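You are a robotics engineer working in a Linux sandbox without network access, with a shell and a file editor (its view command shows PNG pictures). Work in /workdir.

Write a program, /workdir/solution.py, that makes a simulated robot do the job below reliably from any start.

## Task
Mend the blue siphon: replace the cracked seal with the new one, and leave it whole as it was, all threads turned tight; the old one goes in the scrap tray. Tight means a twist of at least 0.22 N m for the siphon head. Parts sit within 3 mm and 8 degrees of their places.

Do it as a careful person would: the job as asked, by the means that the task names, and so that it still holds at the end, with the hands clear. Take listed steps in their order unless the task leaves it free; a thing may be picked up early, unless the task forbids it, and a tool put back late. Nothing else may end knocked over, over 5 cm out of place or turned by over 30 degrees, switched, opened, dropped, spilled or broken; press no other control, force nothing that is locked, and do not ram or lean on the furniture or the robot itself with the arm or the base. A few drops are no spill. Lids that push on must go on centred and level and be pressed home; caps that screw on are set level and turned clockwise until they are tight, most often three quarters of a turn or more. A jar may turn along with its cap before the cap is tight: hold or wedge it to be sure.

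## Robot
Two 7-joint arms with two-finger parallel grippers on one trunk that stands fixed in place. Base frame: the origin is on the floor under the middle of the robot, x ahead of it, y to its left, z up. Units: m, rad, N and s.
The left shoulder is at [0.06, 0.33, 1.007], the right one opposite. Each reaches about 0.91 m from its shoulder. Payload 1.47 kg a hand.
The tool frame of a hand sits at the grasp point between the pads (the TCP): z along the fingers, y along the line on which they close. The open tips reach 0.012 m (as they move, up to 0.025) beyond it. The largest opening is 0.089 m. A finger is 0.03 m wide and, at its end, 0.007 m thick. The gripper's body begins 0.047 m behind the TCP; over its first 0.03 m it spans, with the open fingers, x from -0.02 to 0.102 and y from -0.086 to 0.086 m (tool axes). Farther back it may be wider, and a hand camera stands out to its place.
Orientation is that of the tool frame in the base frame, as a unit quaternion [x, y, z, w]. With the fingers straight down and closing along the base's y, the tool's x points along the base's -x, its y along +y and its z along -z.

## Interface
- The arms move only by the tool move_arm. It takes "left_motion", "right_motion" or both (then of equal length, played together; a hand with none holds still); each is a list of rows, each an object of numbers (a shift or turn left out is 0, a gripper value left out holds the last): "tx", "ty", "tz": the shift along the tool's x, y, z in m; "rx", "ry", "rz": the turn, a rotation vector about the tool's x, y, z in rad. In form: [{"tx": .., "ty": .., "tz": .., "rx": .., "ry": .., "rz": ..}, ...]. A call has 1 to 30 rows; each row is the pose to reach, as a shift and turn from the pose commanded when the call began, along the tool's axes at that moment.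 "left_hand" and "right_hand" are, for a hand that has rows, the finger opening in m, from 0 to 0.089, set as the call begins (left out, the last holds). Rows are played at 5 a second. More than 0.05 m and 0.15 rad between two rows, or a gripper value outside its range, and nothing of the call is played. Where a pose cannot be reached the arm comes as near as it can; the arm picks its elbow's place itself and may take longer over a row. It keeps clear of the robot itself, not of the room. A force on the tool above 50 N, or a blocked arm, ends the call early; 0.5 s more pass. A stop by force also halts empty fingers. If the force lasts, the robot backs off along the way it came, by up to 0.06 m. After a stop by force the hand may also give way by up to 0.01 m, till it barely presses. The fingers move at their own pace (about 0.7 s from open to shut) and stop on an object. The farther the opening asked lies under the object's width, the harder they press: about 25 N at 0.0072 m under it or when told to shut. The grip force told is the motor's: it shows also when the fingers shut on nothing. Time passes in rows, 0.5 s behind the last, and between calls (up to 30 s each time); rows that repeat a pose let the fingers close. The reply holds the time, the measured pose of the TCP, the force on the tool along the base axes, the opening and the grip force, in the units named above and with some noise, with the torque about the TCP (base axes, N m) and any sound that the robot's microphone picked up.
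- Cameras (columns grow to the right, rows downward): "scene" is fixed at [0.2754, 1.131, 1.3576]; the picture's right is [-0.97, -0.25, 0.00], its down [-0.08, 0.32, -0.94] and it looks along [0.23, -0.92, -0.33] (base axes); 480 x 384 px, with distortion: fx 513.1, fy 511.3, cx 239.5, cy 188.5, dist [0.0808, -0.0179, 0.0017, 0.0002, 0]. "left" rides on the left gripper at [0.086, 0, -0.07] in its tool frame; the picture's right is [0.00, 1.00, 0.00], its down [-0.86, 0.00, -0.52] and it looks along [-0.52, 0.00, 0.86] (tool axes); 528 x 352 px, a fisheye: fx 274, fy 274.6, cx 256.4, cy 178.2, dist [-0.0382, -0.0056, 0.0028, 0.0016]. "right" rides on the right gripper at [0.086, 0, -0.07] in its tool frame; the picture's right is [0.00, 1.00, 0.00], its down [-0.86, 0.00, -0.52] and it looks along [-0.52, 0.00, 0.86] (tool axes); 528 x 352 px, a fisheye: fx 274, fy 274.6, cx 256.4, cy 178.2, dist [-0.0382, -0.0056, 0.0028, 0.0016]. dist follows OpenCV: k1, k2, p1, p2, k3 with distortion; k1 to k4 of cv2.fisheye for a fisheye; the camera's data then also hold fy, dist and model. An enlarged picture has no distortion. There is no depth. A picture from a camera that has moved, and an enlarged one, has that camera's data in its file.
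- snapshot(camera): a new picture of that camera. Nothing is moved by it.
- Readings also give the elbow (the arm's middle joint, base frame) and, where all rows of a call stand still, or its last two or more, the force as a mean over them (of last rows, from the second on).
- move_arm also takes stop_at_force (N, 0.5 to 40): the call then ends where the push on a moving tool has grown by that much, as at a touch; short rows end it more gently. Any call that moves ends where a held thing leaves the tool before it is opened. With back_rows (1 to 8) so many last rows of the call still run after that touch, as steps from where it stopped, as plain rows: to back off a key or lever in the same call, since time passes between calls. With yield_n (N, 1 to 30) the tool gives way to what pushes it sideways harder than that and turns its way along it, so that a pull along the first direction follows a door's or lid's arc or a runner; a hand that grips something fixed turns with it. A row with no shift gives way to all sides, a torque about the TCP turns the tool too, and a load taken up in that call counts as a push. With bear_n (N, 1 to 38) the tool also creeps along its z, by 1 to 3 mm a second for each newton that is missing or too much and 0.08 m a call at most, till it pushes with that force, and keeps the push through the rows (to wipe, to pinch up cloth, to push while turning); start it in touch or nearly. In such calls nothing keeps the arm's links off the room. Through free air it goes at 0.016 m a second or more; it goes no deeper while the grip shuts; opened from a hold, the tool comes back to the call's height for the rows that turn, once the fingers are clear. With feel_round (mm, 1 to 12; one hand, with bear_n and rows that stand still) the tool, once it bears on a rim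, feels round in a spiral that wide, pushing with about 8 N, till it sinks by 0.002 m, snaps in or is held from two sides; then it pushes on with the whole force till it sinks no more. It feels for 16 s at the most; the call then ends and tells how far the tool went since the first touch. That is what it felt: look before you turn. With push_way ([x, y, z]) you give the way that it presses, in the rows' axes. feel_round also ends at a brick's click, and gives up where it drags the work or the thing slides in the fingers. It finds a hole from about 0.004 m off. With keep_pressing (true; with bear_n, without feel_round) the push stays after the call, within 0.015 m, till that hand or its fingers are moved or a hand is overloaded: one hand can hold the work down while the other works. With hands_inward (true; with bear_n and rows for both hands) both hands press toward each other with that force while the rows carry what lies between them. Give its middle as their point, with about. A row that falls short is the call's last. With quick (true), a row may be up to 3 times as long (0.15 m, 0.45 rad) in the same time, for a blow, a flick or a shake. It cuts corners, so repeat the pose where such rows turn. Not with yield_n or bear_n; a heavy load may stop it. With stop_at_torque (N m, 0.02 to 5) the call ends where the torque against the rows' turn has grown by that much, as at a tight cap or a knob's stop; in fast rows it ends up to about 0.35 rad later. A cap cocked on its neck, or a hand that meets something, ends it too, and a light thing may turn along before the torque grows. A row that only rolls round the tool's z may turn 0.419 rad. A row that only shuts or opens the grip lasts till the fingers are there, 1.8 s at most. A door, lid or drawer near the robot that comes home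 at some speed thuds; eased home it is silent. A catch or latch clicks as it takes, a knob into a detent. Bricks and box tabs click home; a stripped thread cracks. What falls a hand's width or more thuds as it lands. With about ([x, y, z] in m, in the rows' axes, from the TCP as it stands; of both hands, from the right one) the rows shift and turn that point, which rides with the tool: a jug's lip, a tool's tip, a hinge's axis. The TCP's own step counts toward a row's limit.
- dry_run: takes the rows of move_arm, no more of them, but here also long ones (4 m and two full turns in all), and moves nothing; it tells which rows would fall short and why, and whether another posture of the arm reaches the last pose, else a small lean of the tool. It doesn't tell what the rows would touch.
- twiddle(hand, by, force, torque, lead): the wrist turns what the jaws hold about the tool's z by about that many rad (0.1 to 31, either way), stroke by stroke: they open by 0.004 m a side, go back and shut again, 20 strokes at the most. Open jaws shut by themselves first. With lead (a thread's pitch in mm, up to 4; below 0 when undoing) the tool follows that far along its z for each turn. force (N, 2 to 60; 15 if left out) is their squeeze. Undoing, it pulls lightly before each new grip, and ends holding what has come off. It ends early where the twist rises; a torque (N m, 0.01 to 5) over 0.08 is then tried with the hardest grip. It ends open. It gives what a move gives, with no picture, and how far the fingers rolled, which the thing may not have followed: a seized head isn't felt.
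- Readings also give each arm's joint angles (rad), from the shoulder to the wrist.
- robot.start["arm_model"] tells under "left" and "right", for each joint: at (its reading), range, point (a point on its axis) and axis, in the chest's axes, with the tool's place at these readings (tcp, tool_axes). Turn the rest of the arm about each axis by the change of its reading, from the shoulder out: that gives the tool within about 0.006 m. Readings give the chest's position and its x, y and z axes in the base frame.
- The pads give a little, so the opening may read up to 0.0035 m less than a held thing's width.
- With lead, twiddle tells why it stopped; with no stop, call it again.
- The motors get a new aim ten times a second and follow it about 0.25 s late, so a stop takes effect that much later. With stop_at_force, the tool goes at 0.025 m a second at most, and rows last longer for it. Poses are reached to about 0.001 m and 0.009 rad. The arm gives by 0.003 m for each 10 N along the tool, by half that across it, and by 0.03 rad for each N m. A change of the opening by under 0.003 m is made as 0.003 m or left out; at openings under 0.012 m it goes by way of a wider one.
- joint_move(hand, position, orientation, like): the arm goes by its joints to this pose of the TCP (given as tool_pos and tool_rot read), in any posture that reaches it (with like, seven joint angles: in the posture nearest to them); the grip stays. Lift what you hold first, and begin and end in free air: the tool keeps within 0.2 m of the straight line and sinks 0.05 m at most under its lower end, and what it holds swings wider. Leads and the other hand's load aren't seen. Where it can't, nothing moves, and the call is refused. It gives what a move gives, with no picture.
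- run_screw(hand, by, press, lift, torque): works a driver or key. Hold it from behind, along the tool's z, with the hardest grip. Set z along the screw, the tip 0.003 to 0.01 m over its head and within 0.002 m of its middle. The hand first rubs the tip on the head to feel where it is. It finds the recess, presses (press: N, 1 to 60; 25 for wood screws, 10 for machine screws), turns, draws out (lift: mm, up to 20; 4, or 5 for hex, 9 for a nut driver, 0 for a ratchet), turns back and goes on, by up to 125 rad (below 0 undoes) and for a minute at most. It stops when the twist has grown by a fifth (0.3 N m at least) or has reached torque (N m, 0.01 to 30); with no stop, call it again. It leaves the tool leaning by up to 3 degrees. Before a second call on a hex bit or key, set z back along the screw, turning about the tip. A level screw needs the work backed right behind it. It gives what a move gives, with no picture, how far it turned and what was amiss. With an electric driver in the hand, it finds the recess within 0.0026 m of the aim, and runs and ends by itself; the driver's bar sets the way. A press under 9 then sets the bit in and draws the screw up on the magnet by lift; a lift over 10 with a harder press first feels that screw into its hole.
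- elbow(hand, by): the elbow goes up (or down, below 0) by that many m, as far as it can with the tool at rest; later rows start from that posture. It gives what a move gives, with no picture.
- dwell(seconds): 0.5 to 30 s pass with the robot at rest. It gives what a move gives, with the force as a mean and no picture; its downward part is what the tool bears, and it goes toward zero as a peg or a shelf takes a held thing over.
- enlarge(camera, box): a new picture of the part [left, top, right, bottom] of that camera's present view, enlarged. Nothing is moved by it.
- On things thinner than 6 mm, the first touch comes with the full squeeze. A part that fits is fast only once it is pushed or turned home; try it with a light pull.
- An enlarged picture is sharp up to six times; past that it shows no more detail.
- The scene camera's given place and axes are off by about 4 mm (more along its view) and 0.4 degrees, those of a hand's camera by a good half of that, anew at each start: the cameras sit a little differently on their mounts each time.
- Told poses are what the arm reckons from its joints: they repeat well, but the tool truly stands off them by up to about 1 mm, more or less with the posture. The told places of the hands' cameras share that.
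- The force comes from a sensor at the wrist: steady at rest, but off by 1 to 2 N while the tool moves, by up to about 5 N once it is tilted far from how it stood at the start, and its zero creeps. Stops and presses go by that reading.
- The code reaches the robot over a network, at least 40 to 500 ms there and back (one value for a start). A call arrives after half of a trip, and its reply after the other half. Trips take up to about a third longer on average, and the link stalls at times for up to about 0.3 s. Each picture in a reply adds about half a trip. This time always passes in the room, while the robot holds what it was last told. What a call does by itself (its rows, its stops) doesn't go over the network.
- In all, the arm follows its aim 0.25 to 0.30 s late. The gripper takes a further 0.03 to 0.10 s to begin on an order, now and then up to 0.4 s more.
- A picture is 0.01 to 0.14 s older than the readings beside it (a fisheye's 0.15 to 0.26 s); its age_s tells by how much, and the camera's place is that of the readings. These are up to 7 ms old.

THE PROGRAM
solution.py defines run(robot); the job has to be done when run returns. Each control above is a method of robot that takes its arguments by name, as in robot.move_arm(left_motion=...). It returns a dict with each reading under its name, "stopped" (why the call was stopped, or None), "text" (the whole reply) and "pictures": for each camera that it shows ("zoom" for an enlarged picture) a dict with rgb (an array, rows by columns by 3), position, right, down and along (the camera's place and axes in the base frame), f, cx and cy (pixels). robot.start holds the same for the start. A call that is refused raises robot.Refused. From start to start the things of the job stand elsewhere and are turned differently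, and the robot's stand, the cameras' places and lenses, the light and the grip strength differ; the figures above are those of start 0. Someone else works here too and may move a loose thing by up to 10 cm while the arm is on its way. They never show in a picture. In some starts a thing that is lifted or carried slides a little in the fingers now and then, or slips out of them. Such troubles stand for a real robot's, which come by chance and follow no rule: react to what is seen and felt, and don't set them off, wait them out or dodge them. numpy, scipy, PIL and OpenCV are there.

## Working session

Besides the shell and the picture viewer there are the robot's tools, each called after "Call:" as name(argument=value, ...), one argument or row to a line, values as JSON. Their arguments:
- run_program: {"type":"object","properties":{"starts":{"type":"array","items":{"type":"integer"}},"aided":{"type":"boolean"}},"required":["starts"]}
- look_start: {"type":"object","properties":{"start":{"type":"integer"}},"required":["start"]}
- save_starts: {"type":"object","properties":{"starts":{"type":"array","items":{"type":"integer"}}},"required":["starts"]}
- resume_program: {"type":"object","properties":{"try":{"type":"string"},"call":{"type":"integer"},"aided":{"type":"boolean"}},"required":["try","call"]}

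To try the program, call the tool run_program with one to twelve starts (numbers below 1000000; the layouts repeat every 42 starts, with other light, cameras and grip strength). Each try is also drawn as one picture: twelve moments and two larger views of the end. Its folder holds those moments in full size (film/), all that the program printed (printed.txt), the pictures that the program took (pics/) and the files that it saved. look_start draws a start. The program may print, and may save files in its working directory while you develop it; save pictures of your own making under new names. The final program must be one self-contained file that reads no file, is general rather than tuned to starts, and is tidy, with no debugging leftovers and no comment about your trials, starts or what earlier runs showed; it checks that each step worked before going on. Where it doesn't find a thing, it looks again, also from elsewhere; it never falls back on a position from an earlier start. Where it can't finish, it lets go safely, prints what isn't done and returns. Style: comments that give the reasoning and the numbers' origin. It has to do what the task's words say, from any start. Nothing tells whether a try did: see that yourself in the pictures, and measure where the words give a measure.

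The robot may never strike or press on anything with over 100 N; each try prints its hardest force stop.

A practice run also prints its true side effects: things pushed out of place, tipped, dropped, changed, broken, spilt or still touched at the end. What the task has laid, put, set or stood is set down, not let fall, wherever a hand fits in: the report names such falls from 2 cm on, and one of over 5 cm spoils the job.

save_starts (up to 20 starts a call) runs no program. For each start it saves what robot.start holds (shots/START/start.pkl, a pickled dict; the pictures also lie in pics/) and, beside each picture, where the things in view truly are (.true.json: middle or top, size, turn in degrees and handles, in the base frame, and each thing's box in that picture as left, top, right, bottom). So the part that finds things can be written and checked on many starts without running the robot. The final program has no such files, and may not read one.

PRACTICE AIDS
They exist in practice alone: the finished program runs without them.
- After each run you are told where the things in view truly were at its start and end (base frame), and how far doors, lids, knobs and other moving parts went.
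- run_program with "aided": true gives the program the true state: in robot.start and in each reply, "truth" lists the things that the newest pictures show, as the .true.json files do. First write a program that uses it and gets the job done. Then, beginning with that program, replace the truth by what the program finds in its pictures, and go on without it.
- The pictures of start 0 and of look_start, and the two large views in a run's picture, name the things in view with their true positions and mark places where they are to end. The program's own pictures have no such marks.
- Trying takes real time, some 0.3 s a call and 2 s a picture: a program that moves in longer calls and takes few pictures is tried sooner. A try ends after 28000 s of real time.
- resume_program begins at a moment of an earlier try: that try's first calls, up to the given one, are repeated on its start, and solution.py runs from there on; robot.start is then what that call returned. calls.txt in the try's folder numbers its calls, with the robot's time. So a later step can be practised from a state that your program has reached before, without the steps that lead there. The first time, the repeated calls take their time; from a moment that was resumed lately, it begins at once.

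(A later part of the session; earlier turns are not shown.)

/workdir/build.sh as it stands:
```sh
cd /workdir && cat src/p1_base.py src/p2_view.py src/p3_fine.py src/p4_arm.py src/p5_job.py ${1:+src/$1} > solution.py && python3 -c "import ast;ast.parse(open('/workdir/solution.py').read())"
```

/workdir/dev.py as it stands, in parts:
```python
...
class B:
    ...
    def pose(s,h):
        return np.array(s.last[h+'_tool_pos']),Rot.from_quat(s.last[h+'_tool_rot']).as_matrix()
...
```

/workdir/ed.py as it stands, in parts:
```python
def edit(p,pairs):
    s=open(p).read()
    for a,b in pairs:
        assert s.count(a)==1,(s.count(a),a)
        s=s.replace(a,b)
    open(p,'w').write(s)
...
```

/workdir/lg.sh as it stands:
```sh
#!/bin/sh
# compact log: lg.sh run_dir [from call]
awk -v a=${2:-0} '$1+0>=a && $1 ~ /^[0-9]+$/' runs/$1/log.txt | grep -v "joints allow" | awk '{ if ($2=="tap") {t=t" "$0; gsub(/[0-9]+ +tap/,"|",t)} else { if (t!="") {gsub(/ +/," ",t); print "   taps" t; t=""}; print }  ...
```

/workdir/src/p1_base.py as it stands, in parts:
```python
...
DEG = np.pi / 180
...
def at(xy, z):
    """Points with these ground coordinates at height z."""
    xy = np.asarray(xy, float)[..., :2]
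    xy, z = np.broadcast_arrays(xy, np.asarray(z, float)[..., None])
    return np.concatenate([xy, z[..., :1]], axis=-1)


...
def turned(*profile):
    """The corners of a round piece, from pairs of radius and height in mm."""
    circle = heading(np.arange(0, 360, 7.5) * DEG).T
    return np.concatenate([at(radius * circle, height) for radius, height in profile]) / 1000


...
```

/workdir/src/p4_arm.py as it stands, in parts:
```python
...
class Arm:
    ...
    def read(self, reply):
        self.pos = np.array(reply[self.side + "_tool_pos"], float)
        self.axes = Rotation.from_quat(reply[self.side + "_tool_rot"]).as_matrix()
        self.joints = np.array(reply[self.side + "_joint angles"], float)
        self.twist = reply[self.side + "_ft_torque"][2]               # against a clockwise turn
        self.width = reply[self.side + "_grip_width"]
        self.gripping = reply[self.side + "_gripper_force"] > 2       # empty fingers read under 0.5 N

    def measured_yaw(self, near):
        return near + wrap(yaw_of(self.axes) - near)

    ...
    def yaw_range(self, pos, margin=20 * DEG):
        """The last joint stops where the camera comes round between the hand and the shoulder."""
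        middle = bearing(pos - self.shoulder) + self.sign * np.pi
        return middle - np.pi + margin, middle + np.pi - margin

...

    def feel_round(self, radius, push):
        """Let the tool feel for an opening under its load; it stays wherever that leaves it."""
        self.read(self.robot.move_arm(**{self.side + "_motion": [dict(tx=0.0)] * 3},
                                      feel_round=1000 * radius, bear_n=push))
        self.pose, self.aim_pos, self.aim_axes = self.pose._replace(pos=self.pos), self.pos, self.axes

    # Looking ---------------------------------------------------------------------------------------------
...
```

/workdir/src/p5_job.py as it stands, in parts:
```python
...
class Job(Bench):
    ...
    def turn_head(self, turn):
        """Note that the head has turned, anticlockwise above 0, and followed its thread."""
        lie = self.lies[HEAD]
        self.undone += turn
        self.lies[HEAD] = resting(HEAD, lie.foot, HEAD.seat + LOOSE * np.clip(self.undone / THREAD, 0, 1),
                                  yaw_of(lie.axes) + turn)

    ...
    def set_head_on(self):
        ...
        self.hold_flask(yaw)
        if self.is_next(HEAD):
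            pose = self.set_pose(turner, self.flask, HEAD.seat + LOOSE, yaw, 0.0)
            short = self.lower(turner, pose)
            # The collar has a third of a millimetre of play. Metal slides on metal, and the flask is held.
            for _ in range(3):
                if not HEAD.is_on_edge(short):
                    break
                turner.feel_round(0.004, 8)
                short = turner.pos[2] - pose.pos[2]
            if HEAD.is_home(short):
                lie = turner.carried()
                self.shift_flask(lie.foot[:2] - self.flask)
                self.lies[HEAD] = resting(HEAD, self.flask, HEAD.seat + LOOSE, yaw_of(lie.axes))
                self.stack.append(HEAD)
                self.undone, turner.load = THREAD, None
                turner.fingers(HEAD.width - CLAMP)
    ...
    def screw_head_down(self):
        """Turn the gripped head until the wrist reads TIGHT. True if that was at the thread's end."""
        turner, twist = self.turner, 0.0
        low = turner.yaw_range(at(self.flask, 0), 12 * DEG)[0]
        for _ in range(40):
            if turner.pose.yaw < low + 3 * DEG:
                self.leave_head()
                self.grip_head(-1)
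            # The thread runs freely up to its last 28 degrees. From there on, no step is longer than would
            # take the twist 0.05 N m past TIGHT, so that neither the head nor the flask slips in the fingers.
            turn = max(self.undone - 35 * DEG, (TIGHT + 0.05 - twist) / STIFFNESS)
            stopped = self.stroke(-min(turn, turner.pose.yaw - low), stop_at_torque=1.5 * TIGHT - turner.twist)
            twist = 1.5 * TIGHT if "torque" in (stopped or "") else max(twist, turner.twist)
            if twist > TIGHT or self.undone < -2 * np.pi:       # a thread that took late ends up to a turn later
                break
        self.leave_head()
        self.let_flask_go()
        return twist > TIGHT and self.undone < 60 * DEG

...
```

```bash
cd /workdir && for s in 113 122 115; do echo == $s; tail -42 runs/063_start$s/moves.txt | sed 's/ q\[.*el\[[^]]*\]//' | cut -c1-230; done; grep -l "recover" runs/063_*/log.txt; grep -c "NONE" runs/063_*/log.txt
```

```text
== 113
294 t577.3 l n4 [0.6024, 0.081, 0.9493] yaw -12.6 tilt 0.1 F[0.0, -0.1, 0.0] T[-0.01, -0.01, 0.02] w0.0764 0.0  []
295 t578.9 l n4 [0.6021, 0.0805, 1.0094] yaw -12.6 tilt -0.1 F[-0.1, -0.2, -0.2] T[0.01, -0.03, 0.01] w0.0764 0.0  []
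296 t579.9 l n1 [0.6022, 0.0805, 1.009] yaw -12.6 tilt -0.1 F[-0.2, -0.1, -0.4] T[-0.01, -0.05, 0.02] w0.0764 0.1  []
297 t583.1 l n12 [0.6031, 0.081, 1.0089] yaw 81.5 tilt -0.1 F[0.3, 0.0, 0.1] T[-0.02, 0.03, 0.02] w0.0764 0.0  []
298 t586.1 l n11 [0.6021, 0.0807, 1.0089] yaw 167.4 tilt 0.1 F[0.0, -0.2, -0.1] T[0.01, 0.0, 0.01] w0.0764 0.0  []
299 t588.5 l n8 [0.6031, 0.0809, 0.969] yaw 167.3 tilt 0.0 F[-0.3, -0.5, -0.3] T[0.05, -0.05, 0.03] w0.0764 0.0  []
300 t590.3 l n5 [0.6022, 0.0806, 0.9494] yaw 167.3 tilt 0.1 F[-0.1, -0.1, -0.1] T[0.0, -0.03, 0.02] w0.0764 0.2  []
301 t592.3 l n4 [0.6024, 0.081, 0.9502] yaw 167.4 tilt 0.1 F[0.5, 0.6, 2.2] T[0.01, -0.01, -0.01] w0.0486 25.1  []
302 t595.5 l n12 [0.6028, 0.0813, 0.9494] yaw 73.4 tilt -0.0 F[2.2, 1.3, 2.2] T[0.04, -0.01, 0.08] w0.0486 24.8  []
303 t598.6 l n11 [0.6031, 0.0808, 0.9488] yaw -12.7 tilt -0.1 F[2.0, 1.6, 2.3] T[0.03, 0.02, 0.07] w0.0486 25.5  []
304 t600.4 l n4 [0.6024, 0.0802, 0.9474] yaw -12.7 tilt -0.1 F[-0.2, 0.0, -0.3] T[-0.02, -0.04, 0.02] w0.0764 0.0  []
305 t602.0 l n4 [0.6019, 0.0807, 1.0076] yaw -12.7 tilt -0.2 F[-0.1, -0.2, 0.0] T[0.0, -0.03, 0.03] w0.0764 0.0  []
306 t602.9 l n1 [0.6022, 0.0807, 1.0077] yaw -12.7 tilt -0.1 F[-0.2, -0.2, -0.4] T[0.0, -0.05, 0.02] w0.0764 0.1  []
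307 t606.2 l n12 [0.603, 0.0807, 1.0079] yaw 81.2 tilt 0.2 F[-0.1, -0.1, -0.1] T[-0.01, -0.03, 0.02] w0.0764 0.1  []
308 t609.2 l n11 [0.6033, 0.0806, 1.0075] yaw 167.4 tilt -0.1 F[-0.3, -0.1, -0.2] T[-0.01, -0.05, 0.01] w0.0764 0.1  []
309 t611.8 l n9 [0.6023, 0.0804, 0.9676] yaw 167.3 tilt 0.1 F[-0.2, -0.2, -0.2] T[0.01, -0.05, 0.02] w0.0764 0.0  []
310 t613.7 l n5 [0.6023, 0.0807, 0.9478] yaw 167.3 tilt 0.1 F[-0.4, -0.6, -0.2] T[0.07, -0.05, 0.02] w0.0764 0.0  []
311 t615.5 l n4 [0.6027, 0.0809, 0.9489] yaw 167.3 tilt 0.2 F[-0.3, 0.4, 2.4] T[0.04, -0.04, -0.01] w0.0486 27.7  []
312 t618.6 l n12 [0.6026, 0.0811, 0.9482] yaw 73.4 tilt -0.2 F[2.5, 1.3, 1.9] T[0.06, -0.01, 0.06] w0.0486 27.8  []
313 t621.7 l n11 [0.6029, 0.0807, 0.9472] yaw -12.6 tilt 0.0 F[1.9, 1.7, 2.5] T[0.03, -0.01, 0.07] w0.0486 27.7  []
314 t623.7 l n4 [0.6029, 0.0807, 0.9464] yaw -12.6 tilt 0.0 F[0.0, -0.1, -0.2] T[-0.01, -0.01, 0.02] w0.0764 0.0  []
315 t625.1 l n3 [0.6028, 0.0811, 1.0067] yaw -12.6 tilt 0.0 F[-0.1, -0.3, -0.5] T[0.03, -0.04, 0.03] w0.0764 0.0  []
316 t626.1 l n1 [0.6019, 0.0799, 1.0055] yaw -12.6 tilt 0.0 F[-0.1, -0.3, 0.0] T[0.02, -0.02, 0.04] w0.076 0.0  []
317 t629.3 l n12 [0.6025, 0.0811, 1.0064] yaw 81.2 tilt 0.2 F[0.1, -0.2, 0.0] T[0.01, 0.01, 0.03] w0.076 0.2  []
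318 t632.3 l n11 [0.6028, 0.0814, 1.0063] yaw 167.4 tilt -0.2 F[-0.3, -0.2, -0.2] T[0.01, -0.05, 0.03] w0.0764 0.2  []
319 t634.8 l n9 [0.6023, 0.0798, 0.9659] yaw 167.1 tilt -0.2 F[-0.1, -0.1, 0.1] T[-0.01, -0.03, 0.03] w0.076 0.0  []
320 t636.7 l n5 [0.6021, 0.0814, 0.9458] yaw 167.3 tilt -0.0 F[0.2, -0.3, -0.2] T[0.02, 0.02, 0.02] w0.076 0.0  []
321 t638.7 l n4 [0.6021, 0.0813, 0.9471] yaw 167.3 tilt 0.1 F[-0.4, 0.1, 2.5] T[-0.16, -0.07, 0.01] w0.0486 25.0  []
322 t641.3 l n9 [0.6029, 0.0812, 0.9471] yaw 102.8 tilt -0.2 F[-0.2, 1.6, 2.6] T[0.1, 0.08, 0.05] w0.0486 25.7  []
323 t642.8 l n3 [0.6028, 0.0812, 0.9469] yaw 81.3 tilt -0.2 F[1.8, 1.9, 2.2] T[-0.01, 0.01, 0.07] w0.0486 25.4  []
324 t644.2 l n3 [0.6029, 0.0813, 0.9467] yaw 60.3 tilt -0.2 F[2.2, 1.8, 2.2] T[0.01, 0.04, 0.06] w0.0486 25.5  []
325 t645.6 l n3 [0.6029, 0.0811, 0.9463] yaw 38.5 tilt -0.1 F[1.9, 1.8, 2.3] T[0.06, -0.01, 0.05] w0.0486 25.6  []
326 t647.0 l n3 [0.6032, 0.081, 0.9462] yaw 17.2 tilt -0.1 F[2.9, 1.4, 0.7] T[0.0, -0.03, 0.23] w0.0486 24.9  []
327 t648.2 l n2 [0.6033, 0.0803, 0.9462] yaw 8.1 tilt -0.2 F[3.3, 0.8, 0.8] T[0.01, 0.01, 0.35] w0.0486 25.0  []
328 t650.2 l n4 [0.6021, 0.0804, 0.946] yaw 7.6 tilt 0.1 F[0.0, -0.3, 0.0] T[0.03, -0.01, 0.03] w0.0764 0.1  []
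329 t651.6 l n3 [0.6023, 0.0808, 1.0058] yaw 7.6 tilt 0.1 F[-0.2, 0.0, -0.2] T[-0.02, -0.05, 0.02] w0.0764 0.1  []
330 t653.6 r n4 [0.6026, 0.0768, 0.8846] yaw 72.5 tilt -90.0 F[-1.5, 0.2, 0.1] T[-0.02, 0.06, -0.25] w0.0752 0.0  []
331 t655.5 r n5 [0.5749, -0.0088, 0.8857] yaw 71.7 tilt -90.0 F[-1.5, 0.5, 0.2] T[-0.04, 0.06, -0.27] w0.0752 0.1  []
332 t657.1 r n4 [0.5404, -0.1142, 0.9643] yaw 71.8 tilt -90.0 F[-1.7, 0.6, 0.1] T[-0.05, 0.06, -0.29] w0.0752 0.0  []
333 t660.3 r n12 [0.3116, -0.4012, 1.1502] yaw 55.0 tilt -0.1 F[-0.7, -0.6, -0.1] T[0.07, -0.05, -0.02] w0.0752 0.1  []
334 t664.9 l n19 [0.4563, 0.2397, 1.078] yaw 156.3 tilt 0.3 F[0.0, -0.4, -0.5] T[0.03, 0.0, 0.02] w0.0764 0.0  []
335 t669.5 l n19 [0.3102, 0.3999, 1.1502] yaw -54.9 tilt -0.3 F[0.2, -0.1, -0.2] T[0.0, 0.04, 0.02] w0.0764 0.1  []
== 122
292 t511.2 r n4 [0.4519, -0.0133, 0.9513] yaw -129.0 tilt 0.0 F[-2.0, 0.7, 3.1] T[-0.09, 0.06, 0.02] w0.0487 25.2  []
293 t514.2 r n12 [0.4521, -0.0125, 0.9507] yaw 137.2 tilt -0.2 F[-2.0, 2.7, 1.9] T[0.06, -0.14, 0.04] w0.0487 25.5  []
294 t517.1 r n11 [0.4531, -0.0127, 0.9499] yaw 50.8 tilt -0.4 F[0.0, 3.2, 1.7] T[-0.06, -0.01, 0.03] w0.0487 25.2  []
295 t518.9 r n4 [0.4527, -0.0137, 0.9488] yaw 50.8 tilt -0.4 F[-0.3, 0.4, 0.3] T[-0.04, -0.06, -0.02] w0.0764 0.0  []
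296 t520.1 r n3 [0.4523, -0.014, 1.0084] yaw 50.8 tilt -0.1 F[0.0, 0.3, 0.2] T[-0.05, 0.01, -0.01] w0.0764 0.2  []
297 t521.0 r n1 [0.4526, -0.0138, 1.0085] yaw 50.8 tilt -0.1 F[-0.1, 0.5, 0.1] T[-0.07, -0.01, -0.01] w0.0764 0.0  []
298 t524.0 r n12 [0.4526, -0.0132, 1.0081] yaw 144.8 tilt -0.1 F[-0.2, 0.2, 0.1] T[-0.03, -0.03, -0.02] w0.0764 0.0  []
299 t527.0 r n11 [0.4527, -0.0135, 1.008] yaw -129.1 tilt -0.0 F[-0.2, 0.3, -0.2] T[-0.05, -0.03, -0.01] w0.0764 0.0  []
300 t529.4 r n9 [0.4524, -0.0133, 0.9683] yaw -129.2 tilt -0.0 F[0.0, 0.3, 0.0] T[-0.05, 0.02, -0.01] w0.0764 0.2  []
301 t531.1 r n5 [0.4529, -0.014, 0.9482] yaw -129.2 tilt -0.0 F[-0.2, 0.1, -0.1] T[0.0, -0.03, -0.01] w0.0764 0.0  []
302 t532.9 r n4 [0.4523, -0.0131, 0.9497] yaw -129.1 tilt 0.0 F[-1.9, 2.2, 2.8] T[0.05, 0.02, 0.05] w0.0487 27.6  []
303 t535.9 r n12 [0.4524, -0.0127, 0.949] yaw 136.9 tilt -0.4 F[-1.7, 2.9, 1.9] T[0.11, -0.06, 0.03] w0.0487 28.2  []
304 t538.8 r n11 [0.4528, -0.013, 0.9482] yaw 50.7 tilt -0.3 F[-0.3, 2.7, 2.6] T[-0.02, 0.05, 0.02] w0.0487 27.7  []
305 t540.6 r n4 [0.4526, -0.014, 0.9475] yaw 50.7 tilt 0.2 F[-0.2, 0.3, 0.1] T[-0.03, -0.02, -0.01] w0.0764 0.1  []
306 t541.9 r n3 [0.4519, -0.014, 1.0073] yaw 50.7 tilt -0.0 F[-0.1, 0.0, -0.2] T[0.0, -0.02, -0.03] w0.0759 0.1  []
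307 t542.7 r n1 [0.4521, -0.0138, 1.0073] yaw 50.7 tilt -0.0 F[0.1, 0.2, -0.2] T[-0.02, 0.0, -0.03] w0.0764 0.0  []
308 t545.8 r n12 [0.4529, -0.0133, 1.0067] yaw 145.0 tilt -0.1 F[0.1, -0.1, -0.3] T[0.01, 0.03, -0.01] w0.0764 0.1  []
309 t548.6 r n11 [0.4533, -0.0133, 1.0065] yaw -129.1 tilt -0.1 F[-0.3, 0.0, 0.2] T[0.0, -0.04, -0.02] w0.0764 0.0  []
310 t550.8 r n8 [0.4526, -0.0135, 0.9668] yaw -129.3 tilt -0.1 F[-0.3, 0.4, 0.4] T[-0.04, -0.05, -0.01] w0.0764 0.0  []
311 t552.5 r n5 [0.4521, -0.0138, 0.9471] yaw -128.8 tilt 0.0 F[0.0, 0.5, 0.1] T[-0.07, 0.0, -0.02] w0.0759 0.1  []
312 t554.3 r n4 [0.4516, -0.0133, 0.948] yaw -128.7 tilt 0.1 F[-2.0, 1.6, 2.8] T[-0.04, 0.09, 0.03] w0.0487 25.3  []
313 t558.8 r n19 [0.4522, -0.0122, 0.947] yaw 86.3 tilt -0.4 F[-0.8, 3.4, 3.8] T[0.05, 0.33, 0.03] w0.0487 25.2  []
314 t560.0 r n3 [0.4526, -0.0121, 0.9468] yaw 62.3 tilt -0.4 F[0.6, 4.2, 2.2] T[0.24, 0.15, 0.03] w0.0487 25.2  []
315 t561.2 r n2 [0.4528, -0.0124, 0.9467] yaw 50.9 tilt -0.3 F[1.3, 3.8, 2.6] T[0.17, 0.03, 0.04] w0.0487 25.0  []
316 t563.8 r n4 [0.453, -0.0121, 0.9467] yaw 50.9 tilt -0.1 F[0.1, 0.3, 0.1] T[-0.04, 0.01, -0.01] w0.0764 0.1  []
317 t565.4 r n4 [0.4528, -0.0145, 1.0052] yaw 50.9 tilt -0.0 F[-0.1, 0.4, -0.1] T[-0.07, -0.01, -0.01] w0.0764 0.1  []
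318 t566.2 r n1 [0.4528, -0.0136, 1.0055] yaw 50.9 tilt -0.0 F[-0.1, 0.8, 0.0] T[-0.1, 0.0, -0.01] w0.0764 0.0  []
319 t569.3 r n12 [0.4522, -0.0133, 1.0053] yaw 144.8 tilt 0.0 F[-0.2, 0.1, 0.3] T[0.0, -0.03, -0.03] w0.0764 0.1  []
320 t572.1 r n11 [0.4525, -0.0136, 1.0051] yaw -129.1 tilt -0.1 F[-0.4, 0.2, -0.2] T[-0.01, -0.05, -0.02] w0.0764 0.0  []
321 t574.4 r n8 [0.4522, -0.0134, 0.9646] yaw -129.3 tilt -0.1 F[-0.2, 0.3, 0.3] T[-0.03, -0.04, -0.02] w0.0764 0.1  []
322 t576.0 r n5 [0.4525, -0.0132, 0.946] yaw -129.3 tilt 0.3 F[-0.3, 0.5, -0.1] T[-0.06, -0.04, -0.01] w0.0764 0.0  []
323 t577.9 r n4 [0.4521, -0.013, 0.9465] yaw -129.2 tilt 0.3 F[-1.6, 1.0, 1.5] T[-0.12, -0.11, 0.03] w0.0487 27.5  []
324 t579.1 r n3 [0.452, -0.0129, 0.9463] yaw -152.7 tilt -0.0 F[-1.3, 2.5, 2.5] T[0.09, -0.07, -0.01] w0.0487 27.9  []
325 t580.3 r n3 [0.4521, -0.0129, 0.9462] yaw -176.0 tilt -0.1 F[-1.7, 2.9, 2.5] T[0.03, 0.0, 0.1] w0.0487 27.6  []
326 t581.6 r n3 [0.4523, -0.0125, 0.9462] yaw 165.1 tilt -0.0 F[-1.5, 2.8, 2.2] T[0.24, -0.12, 0.39] w0.0487 27.6  []
327 t583.2 r n4 [0.4526, -0.0137, 0.9451] yaw 164.1 tilt -0.1 F[-0.2, 0.2, -0.3] T[-0.03, -0.02, -0.02] w0.0764 0.0  []
328 t584.7 r n4 [0.4522, -0.0138, 1.0047] yaw 164.1 tilt -0.1 F[-0.1, 0.4, -0.3] T[-0.06, 0.0, -0.03] w0.0759 0.2  []
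329 t586.5 l n4 [0.452, -0.0113, 0.8844] yaw -76.2 tilt -90.0 F[-0.7, 0.3, 0.0] T[0.0, -0.08, 0.02] w0.0756 0.1  []
330 t588.1 l n5 [0.4307, 0.0763, 0.8853] yaw -76.1 tilt -90.0 F[-0.2, 0.3, 0.3] T[0.02, -0.07, -0.04] w0.0756 0.1  []
331 t589.6 l n4 [0.4041, 0.1833, 0.9644] yaw -76.2 tilt -90.0 F[-0.1, 0.2, 0.1] T[-0.01, -0.08, -0.05] w0.0756 0.1  []
332 t593.5 l n12 [0.3103, 0.3998, 1.15] yaw -55.2 tilt -0.2 F[0.0, -0.3, 0.1] T[0.05, 0.0, 0.01] w0.0756 0.0  []
333 t597.0 r n14 [0.3104, -0.4014, 1.1496] yaw 55.0 tilt -0.1 F[-0.3, 0.3, 0.2] T[-0.05, -0.03, -0.01] w0.0764 0.1  []
== 115
278 t511.2 l n5 [0.5435, 0.0733, 0.9505] yaw 164.3 tilt -0.1 F[0.0, -0.3, 0.5] T[0.04, 0.02, 0.01] w0.0765 0.2  []
279 t513.1 l n4 [0.5439, 0.0742, 0.9507] yaw 164.2 tilt -0.2 F[0.5, 0.0, 0.8] T[0.13, 0.05, 0.04] w0.049 23.3  []
280 t516.2 l n12 [0.5436, 0.0752, 0.9498] yaw 69.9 tilt 0.3 F[1.1, -0.5, 3.3] T[0.23, 0.24, 0.03] w0.049 22.9  []
281 t519.1 l n11 [0.5439, 0.075, 0.9491] yaw -16.4 tilt -0.1 F[2.0, -1.5, 3.1] T[0.27, -0.17, 0.06] w0.049 22.4  []
282 t520.8 l n4 [0.5438, 0.0748, 0.9486] yaw -15.9 tilt 0.1 F[0.0, -0.3, 0.2] T[0.05, 0.0, 0.01] w0.0765 0.1  []
283 t522.3 l n4 [0.543, 0.075, 1.0082] yaw -15.9 tilt 0.1 F[0.0, -0.4, 0.4] T[0.05, 0.0, 0.02] w0.0765 0.1  []
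284 t523.2 l n1 [0.544, 0.0744, 1.009] yaw -15.9 tilt -0.2 F[0.2, -0.3, 0.8] T[0.04, 0.04, 0.0] w0.0765 0.0  []
285 t526.6 l n12 [0.5434, 0.0743, 1.0083] yaw 77.8 tilt -0.0 F[-0.1, -0.2, 0.4] T[0.04, -0.02, 0.01] w0.0765 0.0  []
286 t529.5 l n11 [0.5434, 0.0743, 1.0086] yaw 164.1 tilt 0.0 F[0.1, -0.2, 0.4] T[0.03, 0.01, 0.01] w0.0765 0.1  []
287 t532.0 l n9 [0.5438, 0.0741, 0.968] yaw 163.9 tilt 0.0 F[-0.1, -0.2, 0.4] T[0.02, -0.02, 0.01] w0.0765 0.1  []
288 t533.7 l n5 [0.544, 0.075, 0.9487] yaw 163.9 tilt -0.1 F[-0.1, -0.5, 0.5] T[0.08, -0.01, 0.0] w0.0765 0.1  []
289 t535.5 l n4 [0.5436, 0.0746, 0.949] yaw 163.9 tilt -0.1 F[-0.4, -0.8, 1.1] T[0.02, 0.05, -0.02] w0.049 23.0  []
290 t538.7 l n12 [0.5439, 0.0747, 0.9482] yaw 70.0 tilt -0.1 F[2.2, 0.8, 0.4] T[0.11, 0.03, 0.05] w0.049 22.6  []
291 t541.6 l n11 [0.5436, 0.0743, 0.9474] yaw -15.8 tilt -0.2 F[2.8, 0.3, 0.5] T[0.14, -0.03, 0.06] w0.049 23.1  []
292 t543.5 l n4 [0.5431, 0.0748, 0.9473] yaw -15.7 tilt -0.0 F[-0.1, -0.3, 0.5] T[0.05, -0.01, 0.01] w0.0765 0.0  []
293 t544.8 l n3 [0.543, 0.075, 1.0072] yaw -15.7 tilt -0.0 F[-0.1, -0.2, 0.1] T[0.02, -0.01, 0.02] w0.0765 0.0  []
294 t545.8 l n1 [0.5437, 0.0731, 1.0071] yaw -15.7 tilt -0.0 F[-0.1, -0.1, 0.5] T[0.01, -0.01, 0.01] w0.0765 0.1  []
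295 t548.8 l n12 [0.5437, 0.0739, 1.0075] yaw 78.2 tilt -0.3 F[0.0, -0.2, 0.2] T[0.03, 0.0, 0.02] w0.0765 0.1  []
296 t551.8 l n11 [0.544, 0.0746, 1.0078] yaw 164.3 tilt -0.0 F[0.1, -0.3, 0.5] T[0.04, 0.03, 0.01] w0.0765 0.1  []
297 t554.2 l n9 [0.5431, 0.0743, 0.967] yaw 164.1 tilt -0.0 F[-0.2, -0.1, 0.5] T[0.02, -0.02, 0.02] w0.0765 0.0  []
298 t556.0 l n5 [0.5439, 0.0745, 0.9467] yaw 164.1 tilt -0.0 F[-0.1, -0.2, 0.5] T[0.03, -0.01, 0.02] w0.0765 0.0  []
299 t557.9 l n4 [0.5439, 0.0742, 0.9472] yaw 164.1 tilt -0.0 F[-0.3, -1.0, 1.1] T[-0.02, 0.01, 0.01] w0.049 23.0  []
300 t561.0 l n12 [0.5436, 0.0746, 0.9464] yaw 70.0 tilt -0.0 F[2.0, -0.3, 0.4] T[-0.01, -0.04, 0.0] w0.049 22.6  []
301 t564.0 l n11 [0.5437, 0.0744, 0.9459] yaw -16.2 tilt 0.0 F[2.7, -0.7, 0.4] T[0.05, -0.04, 0.04] w0.049 23.1  []
302 t565.9 l n4 [0.5439, 0.0742, 0.9458] yaw -16.2 tilt 0.1 F[0.0, -0.3, 0.4] T[0.04, 0.01, 0.02] w0.0765 0.2  []
303 t567.2 l n3 [0.5431, 0.0753, 1.0058] yaw -16.1 tilt 0.1 F[0.3, -0.3, 0.4] T[0.03, 0.04, 0.02] w0.0765 0.0  []
304 t568.1 l n1 [0.5435, 0.0739, 1.006] yaw -16.1 tilt 0.1 F[0.0, 0.0, 0.4] T[-0.01, 0.01, 0.01] w0.0765 0.1  []
305 t571.2 l n12 [0.5439, 0.074, 1.0059] yaw 78.2 tilt 0.2 F[0.1, -0.1, 0.7] T[-0.01, 0.02, 0.03] w0.0765 0.0  []
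306 t574.1 l n11 [0.5433, 0.0744, 1.0059] yaw 164.4 tilt 0.4 F[0.0, -0.2, 0.5] T[0.03, 0.01, 0.02] w0.0765 0.0  []
307 t576.5 l n8 [0.5437, 0.0738, 0.9651] yaw 164.3 tilt 0.2 F[-0.1, -0.2, 0.5] T[0.03, 0.01, 0.01] w0.0765 0.0  []
308 t578.2 l n5 [0.5434, 0.0742, 0.9448] yaw 164.4 tilt -0.2 F[-0.2, -0.1, 0.3] T[0.01, -0.02, 0.02] w0.0765 0.0  []
309 t580.3 l n4 [0.5431, 0.0742, 0.9458] yaw 164.4 tilt -0.2 F[-0.2, -0.1, 0.6] T[0.01, -0.05, 0.05] w0.049 22.8  []
310 t581.6 l n3 [0.5433, 0.0745, 0.9456] yaw 142.0 tilt 0.0 F[-0.9, 1.2, 0.5] T[-0.03, -0.06, 0.08] w0.049 23.0  []
311 t583.1 l n3 [0.5436, 0.0746, 0.9456] yaw 121.6 tilt -0.1 F[0.7, 1.2, 0.5] T[0.05, -0.07, 0.39] w0.049 23.1  []
312 t584.8 l n4 [0.5436, 0.0743, 0.9457] yaw 121.1 tilt -0.1 F[-0.2, -0.1, 0.4] T[0.01, -0.03, 0.02] w0.0765 0.1  []
313 t586.3 l n4 [0.5434, 0.0746, 1.0061] yaw 121.1 tilt -0.1 F[-0.3, 0.0, 0.3] T[0.0, -0.03, 0.01] w0.0765 0.0  []
314 t588.0 r n4 [0.5435, 0.0709, 0.8849] yaw 75.1 tilt -90.0 F[0.1, 0.2, 0.3] T[-0.02, 0.0, 0.01] w0.0755 0.1  []
315 t589.7 r n5 [0.5203, -0.0166, 0.8853] yaw 74.8 tilt -90.0 F[0.4, 0.0, 0.0] T[0.02, -0.02, 0.05] w0.0755 0.0  []
316 t591.2 r n4 [0.4911, -0.1231, 0.9655] yaw 74.8 tilt -90.0 F[0.3, -0.1, 0.1] T[0.01, 0.0, 0.06] w0.0755 0.0  []
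317 t594.3 r n12 [0.311, -0.4003, 1.1499] yaw 55.0 tilt -0.2 F[0.0, 0.0, 0.2] T[-0.01, 0.05, -0.02] w0.0751 0.1  []
318 t597.5 l n12 [0.4221, 0.2444, 1.0805] yaw -142.9 tilt -0.1 F[-0.1, -0.1, 0.2] T[0.01, 0.0, 0.02] w0.0765 0.0  []
319 t600.4 l n11 [0.3107, 0.4007, 1.1499] yaw -55.1 tilt -0.4 F[-0.2, 0.0, 0.4] T[0.0, -0.02, 0.01] w0.0765 0.1  []
runs/063_start119/log.txt
runs/063_start113/log.txt:2
runs/063_start114/log.txt:0
runs/063_start115/log.txt:0
runs/063_start116/log.txt:0
runs/063_start117/log.txt:0
runs/063_start118/log.txt:2
runs/063_start119/log.txt:0
runs/063_start120/log.txt:0
runs/063_start121/log.txt:0
runs/063_start122/log.txt:0
runs/063_start123/log.txt:0
runs/063_start124/log.txt:0
```

```bash
cd /workdir && for d in runs/05[6-9]_* runs/06[0-3]_*; do f=$d/log.txt; [ -f $f ] || continue; grep -q "screw_head_down" $f || continue; python3 - $d <<'E'
import sys,re
L=open(sys.argv[1]+'/log.txt').read().splitlines()
i=max(k for k,l in enumerate(L) if 'set_head_on -> True' in l)
j=max(k for k,l in enumerate(L[:i]) if ' lower ' in l)
taps=[l.split()[-1] for l in L[j:i] if ' tap ' in l]
lv=[l.split()[-1] for l in L[i:] if 'leave_head' in l]
print(sys.argv[1][5:],L[i].split()[0],'taps',taps,'first',lv[0],'end',lv[-1])
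E
done
```

```text
060_start100 279 taps ['9.20', '3.00'] first 934 end 3
060_start89 274 taps ['0.20'] first 815 end 5
060_start90 255 taps ['6.40', '0.10'] first 1030 end 3
060_start91 311 taps ['6.20', '0.00'] first 884 end 2
060_start92 272 taps ['6.30', '0.20'] first 801 end 2
060_start93 280 taps ['8.30', '1.80'] first 801 end 5
060_start94 254 taps ['1.50'] first 768 end 1
060_start95 289 taps ['6.80', '0.30'] first 943 end 4
060_start96 255 taps ['8.40', '1.50'] first 870 end -12
060_start97 281 taps ['6.00', '-0.20'] first 975 end 2
060_start98 263 taps ['0.30'] first 960 end -19
060_start99 326 taps ['6.20', '0.20'] first 864 end -25
063_start113 271 taps ['0.40'] first 819 end -61
063_start114 268 taps ['6.40', '0.20'] first 887 end 2
063_start115 259 taps ['0.70'] first 759 end -3
063_start116 276 taps ['6.50', '0.20'] first 1032 end -2
063_start117 255 taps ['6.30', '-0.00'] first 885 end -12
063_start118 276 taps ['6.10', '-0.20'] first 858 end -1
063_start119 294 taps ['8.00', '0.20'] first 878 end 0
063_start120 261 taps ['6.30', '0.10'] first 939 end -5
063_start121 263 taps ['6.10', '0.30'] first 831 end -4
063_start122 262 taps ['2.50'] first 900 end -67
063_start123 253 taps ['2.10'] first 806 end -2
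063_start124 256 taps ['0.10'] first 774 end -2Traceback (most recent call last):
  File "<stdin>", line 7, in <module>
IndexError: list index out of range
Traceback (most recent call last):
  File "<stdin>", line 7, in <module>
IndexError: list index out of range
Traceback (most recent call last):
  File "<stdin>", line 7, in <module>
IndexError: list index out of range
Traceback (most recent call last):
  File "<stdin>", line 7, in <module>
IndexError: list index out of range
Traceback (most recent call last):
  File "<stdin>", line 7, in <module>
IndexError: list index out of range
Traceback (most recent call last):
  File "<stdin>", line 7, in <module>
IndexError: list index out of range
Traceback (most recent call last):
  File "<stdin>", line 7, in <module>
IndexError: list index out of range
Traceback (most recent call last):
  File "<stdin>", line 7, in <module>
IndexError: list index out of range
Traceback (most recent call last):
  File "<stdin>", line 7, in <module>
IndexError: list index out of range
Traceback (most recent call last):
  File "<stdin>", line 7, in <module>
IndexError: list index out of range
Traceback (most recent call last):
  File "<stdin>", line 7, in <module>
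IndexError: list index out of range
```

```bash
cd /workdir && p(){ awk -v a=$2 -v b=$3 '$1>=a && $1<=b' runs/$1/moves.txt | sed 's/ q\[.*el\[[^]]*\]//' | cut -c1-210; }; p 063_start113 266 285; echo; p 063_start122 257 276
```

```text
266 t509.8 l n1 [0.5782, 0.0291, 1.0198] yaw -118.4 tilt 0.1 F[-0.1, -0.4, -0.4] T[0.02, -0.02, 0.01] w0.0486 16.5  []
267 t511.2 l n3 [0.6017, 0.0797, 1.0203] yaw -118.0 tilt 0.1 F[-0.1, -0.3, -0.5] T[0.03, -0.04, 0.01] w0.0486 16.5  []
268 t513.9 l n9 [0.6023, 0.0798, 0.9799] yaw -118.0 tilt 0.1 F[-0.1, 0.2, -0.8] T[-0.05, -0.03, 0.02] w0.0486 16.4  []
269 t515.8 l n5 [0.6022, 0.0795, 0.9661] yaw -118.0 tilt 0.1 F[-0.3, -0.2, -0.7] T[0.02, -0.06, 0.02] w0.0486 16.1  []
270 t518.8 l n23 [0.602, 0.0804, 0.9554] yaw -118.0 tilt 0.1 F[1.2, 1.0, -4.0] T[-0.02, -0.03, 0.01] w0.0486 16.2 stopped in row 12 (left hand): the force on the tool changed by as much as was asked; the comman
271 t520.4 l n4 [0.6021, 0.0796, 0.9574] yaw -118.0 tilt 0.0 F[-0.2, -0.1, -1.0] T[0.0, -0.03, 0.02] w0.0486 27.1  []
272 t524.5 l n16 [0.6023, 0.0808, 0.9552] yaw 114.7 tilt -0.2 F[1.6, 3.1, -3.5] T[0.13, -0.24, 0.05] w0.0486 27.0  []
273 t528.5 l n16 [0.6032, 0.0802, 0.9541] yaw -13.0 tilt 0.1 F[2.4, 1.7, -3.9] T[0.24, -0.19, 0.06] w0.0486 27.5  []
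274 t530.8 l n4 [0.6036, 0.0801, 0.954] yaw -13.2 tilt 0.1 F[-0.2, -0.1, -0.2] T[-0.01, -0.03, 0.01] w0.076 0.0  []
275 t532.4 l n4 [0.6021, 0.0801, 1.015] yaw -12.7 tilt 0.2 F[-0.4, 0.0, -0.5] T[-0.03, -0.06, 0.0] w0.076 0.0  []
276 t533.4 l n1 [0.602, 0.08, 1.0127] yaw -12.7 tilt 0.2 F[0.0, -0.3, 0.0] T[0.03, -0.01, 0.02] w0.076 0.1  []
277 t536.5 l n12 [0.6028, 0.0808, 1.0126] yaw 81.3 tilt -0.0 F[-0.2, -0.4, 0.1] T[0.04, -0.04, 0.01] w0.076 0.0  []
278 t539.6 l n11 [0.602, 0.0798, 1.0126] yaw 167.3 tilt 0.1 F[0.1, 0.0, -0.2] T[-0.02, -0.01, 0.01] w0.0764 0.1  []
279 t542.2 l n9 [0.6025, 0.0807, 0.9721] yaw 167.0 tilt 0.1 F[-0.1, -0.2, 0.1] T[0.0, -0.03, 0.02] w0.0764 0.1  []
280 t544.0 l n5 [0.6025, 0.0808, 0.9518] yaw 167.0 tilt 0.0 F[0.0, -0.1, -0.2] T[-0.01, -0.01, 0.02] w0.076 0.2  []
281 t546.0 l n4 [0.6025, 0.0809, 0.9533] yaw 167.0 tilt 0.1 F[-0.8, -0.2, 2.4] T[0.04, -0.05, 0.01] w0.0486 25.2  []
282 t549.2 l n12 [0.6029, 0.0812, 0.9525] yaw 73.4 tilt -0.2 F[-0.1, -0.3, 2.7] T[0.03, 0.0, 0.06] w0.0486 25.0  []
283 t552.2 l n11 [0.6029, 0.081, 0.9519] yaw -12.6 tilt 0.2 F[-0.4, 0.4, 1.9] T[-0.21, -0.12, 0.03] w0.0486 25.4  []
284 t554.2 l n4 [0.6029, 0.0809, 0.951] yaw -12.6 tilt 0.2 F[-0.3, 0.2, 0.1] T[-0.06, -0.06, 0.02] w0.0764 0.1  []
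285 t555.6 l n3 [0.6025, 0.081, 1.0102] yaw -12.6 tilt 0.2 F[-0.1, 0.0, -0.3] T[-0.01, -0.02, 0.02] w0.0764 0.1  []

257 t436.6 r n1 [0.4146, -0.0515, 1.0196] yaw -135.7 tilt -0.1 F[-0.2, 0.3, -0.7] T[-0.03, -0.04, -0.01] w0.0487 16.5  []
258 t437.9 r n3 [0.4522, -0.0133, 1.0193] yaw -135.1 tilt 0.1 F[0.2, 0.3, -1.0] T[-0.04, 0.01, -0.01] w0.0487 16.7  []
259 t440.2 r n8 [0.4534, -0.0132, 0.9796] yaw -135.7 tilt 0.2 F[-0.4, 0.3, -0.5] T[-0.04, -0.05, -0.01] w0.0487 16.6  []
260 t441.8 r n5 [0.4535, -0.0132, 0.966] yaw -135.7 tilt 0.2 F[-0.2, 0.2, -0.9] T[-0.01, -0.03, 0.0] w0.0487 16.3  []
261 t444.8 r n23 [0.4531, -0.0135, 0.9572] yaw -135.2 tilt 0.0 F[-0.1, 0.3, -0.5] T[-0.04, -0.02, 0.0] w0.0487 16.4 stopped in row 12 (right hand): the force on the tool changed by as much as was asked; the com
262 t446.2 r n4 [0.4526, -0.0134, 0.9566] yaw -135.2 tilt -0.0 F[-0.2, 0.4, -0.7] T[-0.05, -0.03, -0.01] w0.0487 27.4  []
263 t449.0 r n11 [0.4527, -0.013, 0.9549] yaw 137.7 tilt 0.1 F[0.0, 1.7, -3.1] T[-0.06, -0.04, 0.0] w0.0487 26.5  []
264 t451.9 r n11 [0.4526, -0.0128, 0.9542] yaw 50.7 tilt 0.2 F[-2.0, 1.5, -3.3] T[0.11, 0.17, 0.0] w0.0487 26.5  []
265 t453.7 r n4 [0.4526, -0.0134, 0.9556] yaw 50.7 tilt -0.1 F[-0.5, 0.3, 0.4] T[-0.04, -0.05, -0.01] w0.0764 0.1  []
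266 t455.0 r n3 [0.4529, -0.0133, 1.0151] yaw 50.7 tilt -0.1 F[0.0, 0.2, -0.1] T[-0.03, 0.0, 0.0] w0.0759 0.0  []
267 t455.8 r n1 [0.4514, -0.0137, 1.0132] yaw 50.7 tilt -0.1 F[-0.5, 0.5, 0.2] T[-0.07, -0.05, 0.0] w0.0764 0.0  []
268 t458.9 r n12 [0.453, -0.0135, 1.013] yaw 144.8 tilt 0.2 F[-0.1, 0.1, 0.2] T[0.0, 0.0, -0.01] w0.0764 0.0  []
269 t461.7 r n11 [0.4522, -0.0133, 1.013] yaw -128.9 tilt -0.1 F[0.2, 0.4, -0.1] T[-0.05, 0.02, -0.02] w0.0764 0.1  []
270 t464.1 r n9 [0.4523, -0.0136, 0.9727] yaw -129.0 tilt -0.1 F[-0.2, 0.6, 0.3] T[-0.07, -0.02, -0.01] w0.0764 0.2  []
271 t465.8 r n5 [0.4525, -0.014, 0.9522] yaw -129.4 tilt -0.1 F[-0.1, 0.5, 0.3] T[-0.08, -0.01, -0.01] w0.0764 0.1  []
272 t467.6 r n4 [0.4521, -0.0128, 0.9538] yaw -129.4 tilt 0.0 F[-1.1, 1.6, 2.8] T[0.05, -0.01, -0.01] w0.0487 25.3  []
273 t470.7 r n12 [0.4524, -0.0133, 0.9535] yaw 136.9 tilt -0.1 F[-1.3, 3.4, 2.6] T[-0.06, 0.05, 0.04] w0.0487 25.2  []
274 t473.5 r n11 [0.4524, -0.013, 0.9525] yaw 50.9 tilt -0.2 F[0.7, 3.1, 2.0] T[-0.02, -0.01, 0.02] w0.0487 25.6  []
275 t475.1 r n4 [0.4528, -0.0139, 0.9515] yaw 50.9 tilt -0.0 F[-0.2, 0.6, 0.3] T[-0.09, -0.02, -0.01] w0.0764 0.0  []
276 t476.4 r n3 [0.4524, -0.014, 1.0114] yaw 50.9 tilt -0.0 F[-0.2, 0.2, 0.1] T[-0.04, -0.02, -0.01] w0.0764 0.0  []
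```

```bash
cd /workdir && cat ed.py && python3 - <<'E'
from ed import *
edit(A,[('''    def feel_round(self, radius, push):
        """Let the tool feel for an opening under its load; it stays wherever that leaves it."""
        self.read(self.robot.move_arm(**{self.side + "_motion": [dict(tx=0.0)] * 3},
                                      feel_round=1000 * radius, bear_n=push))
        self.pose, self.aim_pos, self.aim_axes = self.pose._replace(pos=self.pos), self.pos, self.axes
''','''    def press(self, push, turn=0.0, **options):
        """Bear down with this force, then turn under it. The tool stays wherever that leaves it."""
        shares = (0, 0, 0) + (0, 0, 1 / 3, 2 / 3, 1) * bool(turn)
        options[self.side + "_motion"] = [dict(rz=-turn * share) for share in shares]
        self.read(self.robot.move_arm(bear_n=push, **options))
        self.pose = self.pose._replace(pos=self.pos, yaw=self.measured_yaw(self.pose.yaw))
        self.aim_pos, self.aim_axes = self.pos, self.axes
''')])
edit(J,[('turner.feel_round(0.004, 8)','turner.press(8, feel_round=4)'),
('''        low = turner.yaw_range(at(self.flask, 0), 12 * DEG)[0]
        for _ in range(40):
''','''        low, first = turner.yaw_range(at(self.flask, 0), 12 * DEG)[0], turner.pose.yaw
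        # The thread takes only while the head bears on it, and if it takes late, the spout ends turned.
        turner.press(5, -12 * DEG)
        self.turn_head(turner.pose.yaw - first)
        for _ in range(40):
''')])
E
grep -n "feel_round" src/*.py; sh build.sh hooks.py
```

```text
def edit(p,pairs):
    s=open(p).read()
    for a,b in pairs:
        assert s.count(a)==1,(s.count(a),a)
        s=s.replace(a,b)
    open(p,'w').write(s)
def cut(p,a,b,new):
    s=open(p).read(); assert s.count(a)==1,(s.count(a),a); i=s.index(a); j=s.index(b,i) if b else len(s); open(p,'w').write(s[:i]+new+s[j:])
J='src/p5_job.py'; F='src/p3_fine.py'; B='src/p1_base.py'; A='src/p4_arm.py'; V='src/p2_view.py'
src/p5_job.py:763:                turner.press(8, feel_round=4)
src/x_b.py:50:                chk("rim"); arm.feel_round(0.004, 8); chk("feel")
src/x_eng.py:62:                chk("rim"); arm.feel_round(0.004, 8); chk("feel")
```

```bash
cd /workdir && sh lg.sh 063_start119 0 200 | grep -n -B6 -A14 recover | head -60; sh lg.sh 063_start118 0 200 | grep -B3 -A8 NONE | head -40
```

```text
43-208 choose_hand valve flask -> ('right', -291, 0)
44-213 look r valve yaw -301 [ 535.8 -163.6 751.5] y -14.0 lean 0 q [1.0] dg [ 0.2 0.8 -1. ]
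45-223 take right valve -> True
46-223 seating_yaw right -> -286
47-224 ! right stopped in row 5 (right hand): the held thing left the tool; the commanded pose is now the measured one []
48-230 look r valve yaw -301 [ 533.8 -164.6 751.7] q [0.96] dg [-1.7 -0.1 -0.8]
49:230 recover -> None
50-230 choose_hand valve flask -> ('right', -301, 0)
51-235 look r valve yaw -301 [ 533.9 -164.6 751.5] q [0.96] dg [ 0.1 0.1 -1. ]
52-245 take right valve -> True
53-245 seating_yaw right -> -296
54-249 look r new seal yaw -286 [639.2 -76.6 920. ] y 12.8 lean 0 q [0.87] dg [0.1 0.1 0. ]
55-249 seating_yaw right -> -286
56-253 lower right -> -0.20
57- taps | -0.20
58-258 look r valve yaw -286 [638.4 -75.9 936. ] y 14.7 lean 0 q [1.0] dg [-0.9 0.7 0.5]
59-258 move valve flask -> None
60-264 look r head yaw -65 [563.3 27.7 774.7] y -85.3 lean 0 q [0.86] dg [ 0.2 -0. -0.3]
61-272 take right head -> True
62-276 look r valve yaw -128 [638.1 -76.4 935.7] y 14.7 lean 0 q [1.0] dg [-0.4 -0.7 0.2]
63-281 look r valve yaw -128 [638.1 -76.4 935.6] y 14.7 lean 0 q [1.0] dg [0. 0.1 0.1]
195 move new seal flask -> None
195 choose_hand valve flask -> ('right', -102, 0)
199 look r valve yaw -102 [ 685.2 -128.2 752.5] y -2.7 lean 0 q [1.0] dg [0. 0.1 0. ]
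205 look r valve NONE None
208 look r valve NONE None
211 scan right valve -> [array([ 597.2, -104.2, 740. ]), array([637.2, -51.2, 740. ])]
214 look r valve yaw -102 [ 598. -104.4 752.7] q [1.0] dg [ 0.8 -0.2 0.2]
214 take right valve -> False
214 move valve flask -> None
214 choose_hand valve flask -> ('right', -127, 0)
217 look r valve yaw -117 [ 598.1 -104.4 752.7] q [1.0] dg [0.1 0. 0.2]
225 take right valve -> True
225 seating_yaw right -> -130
```

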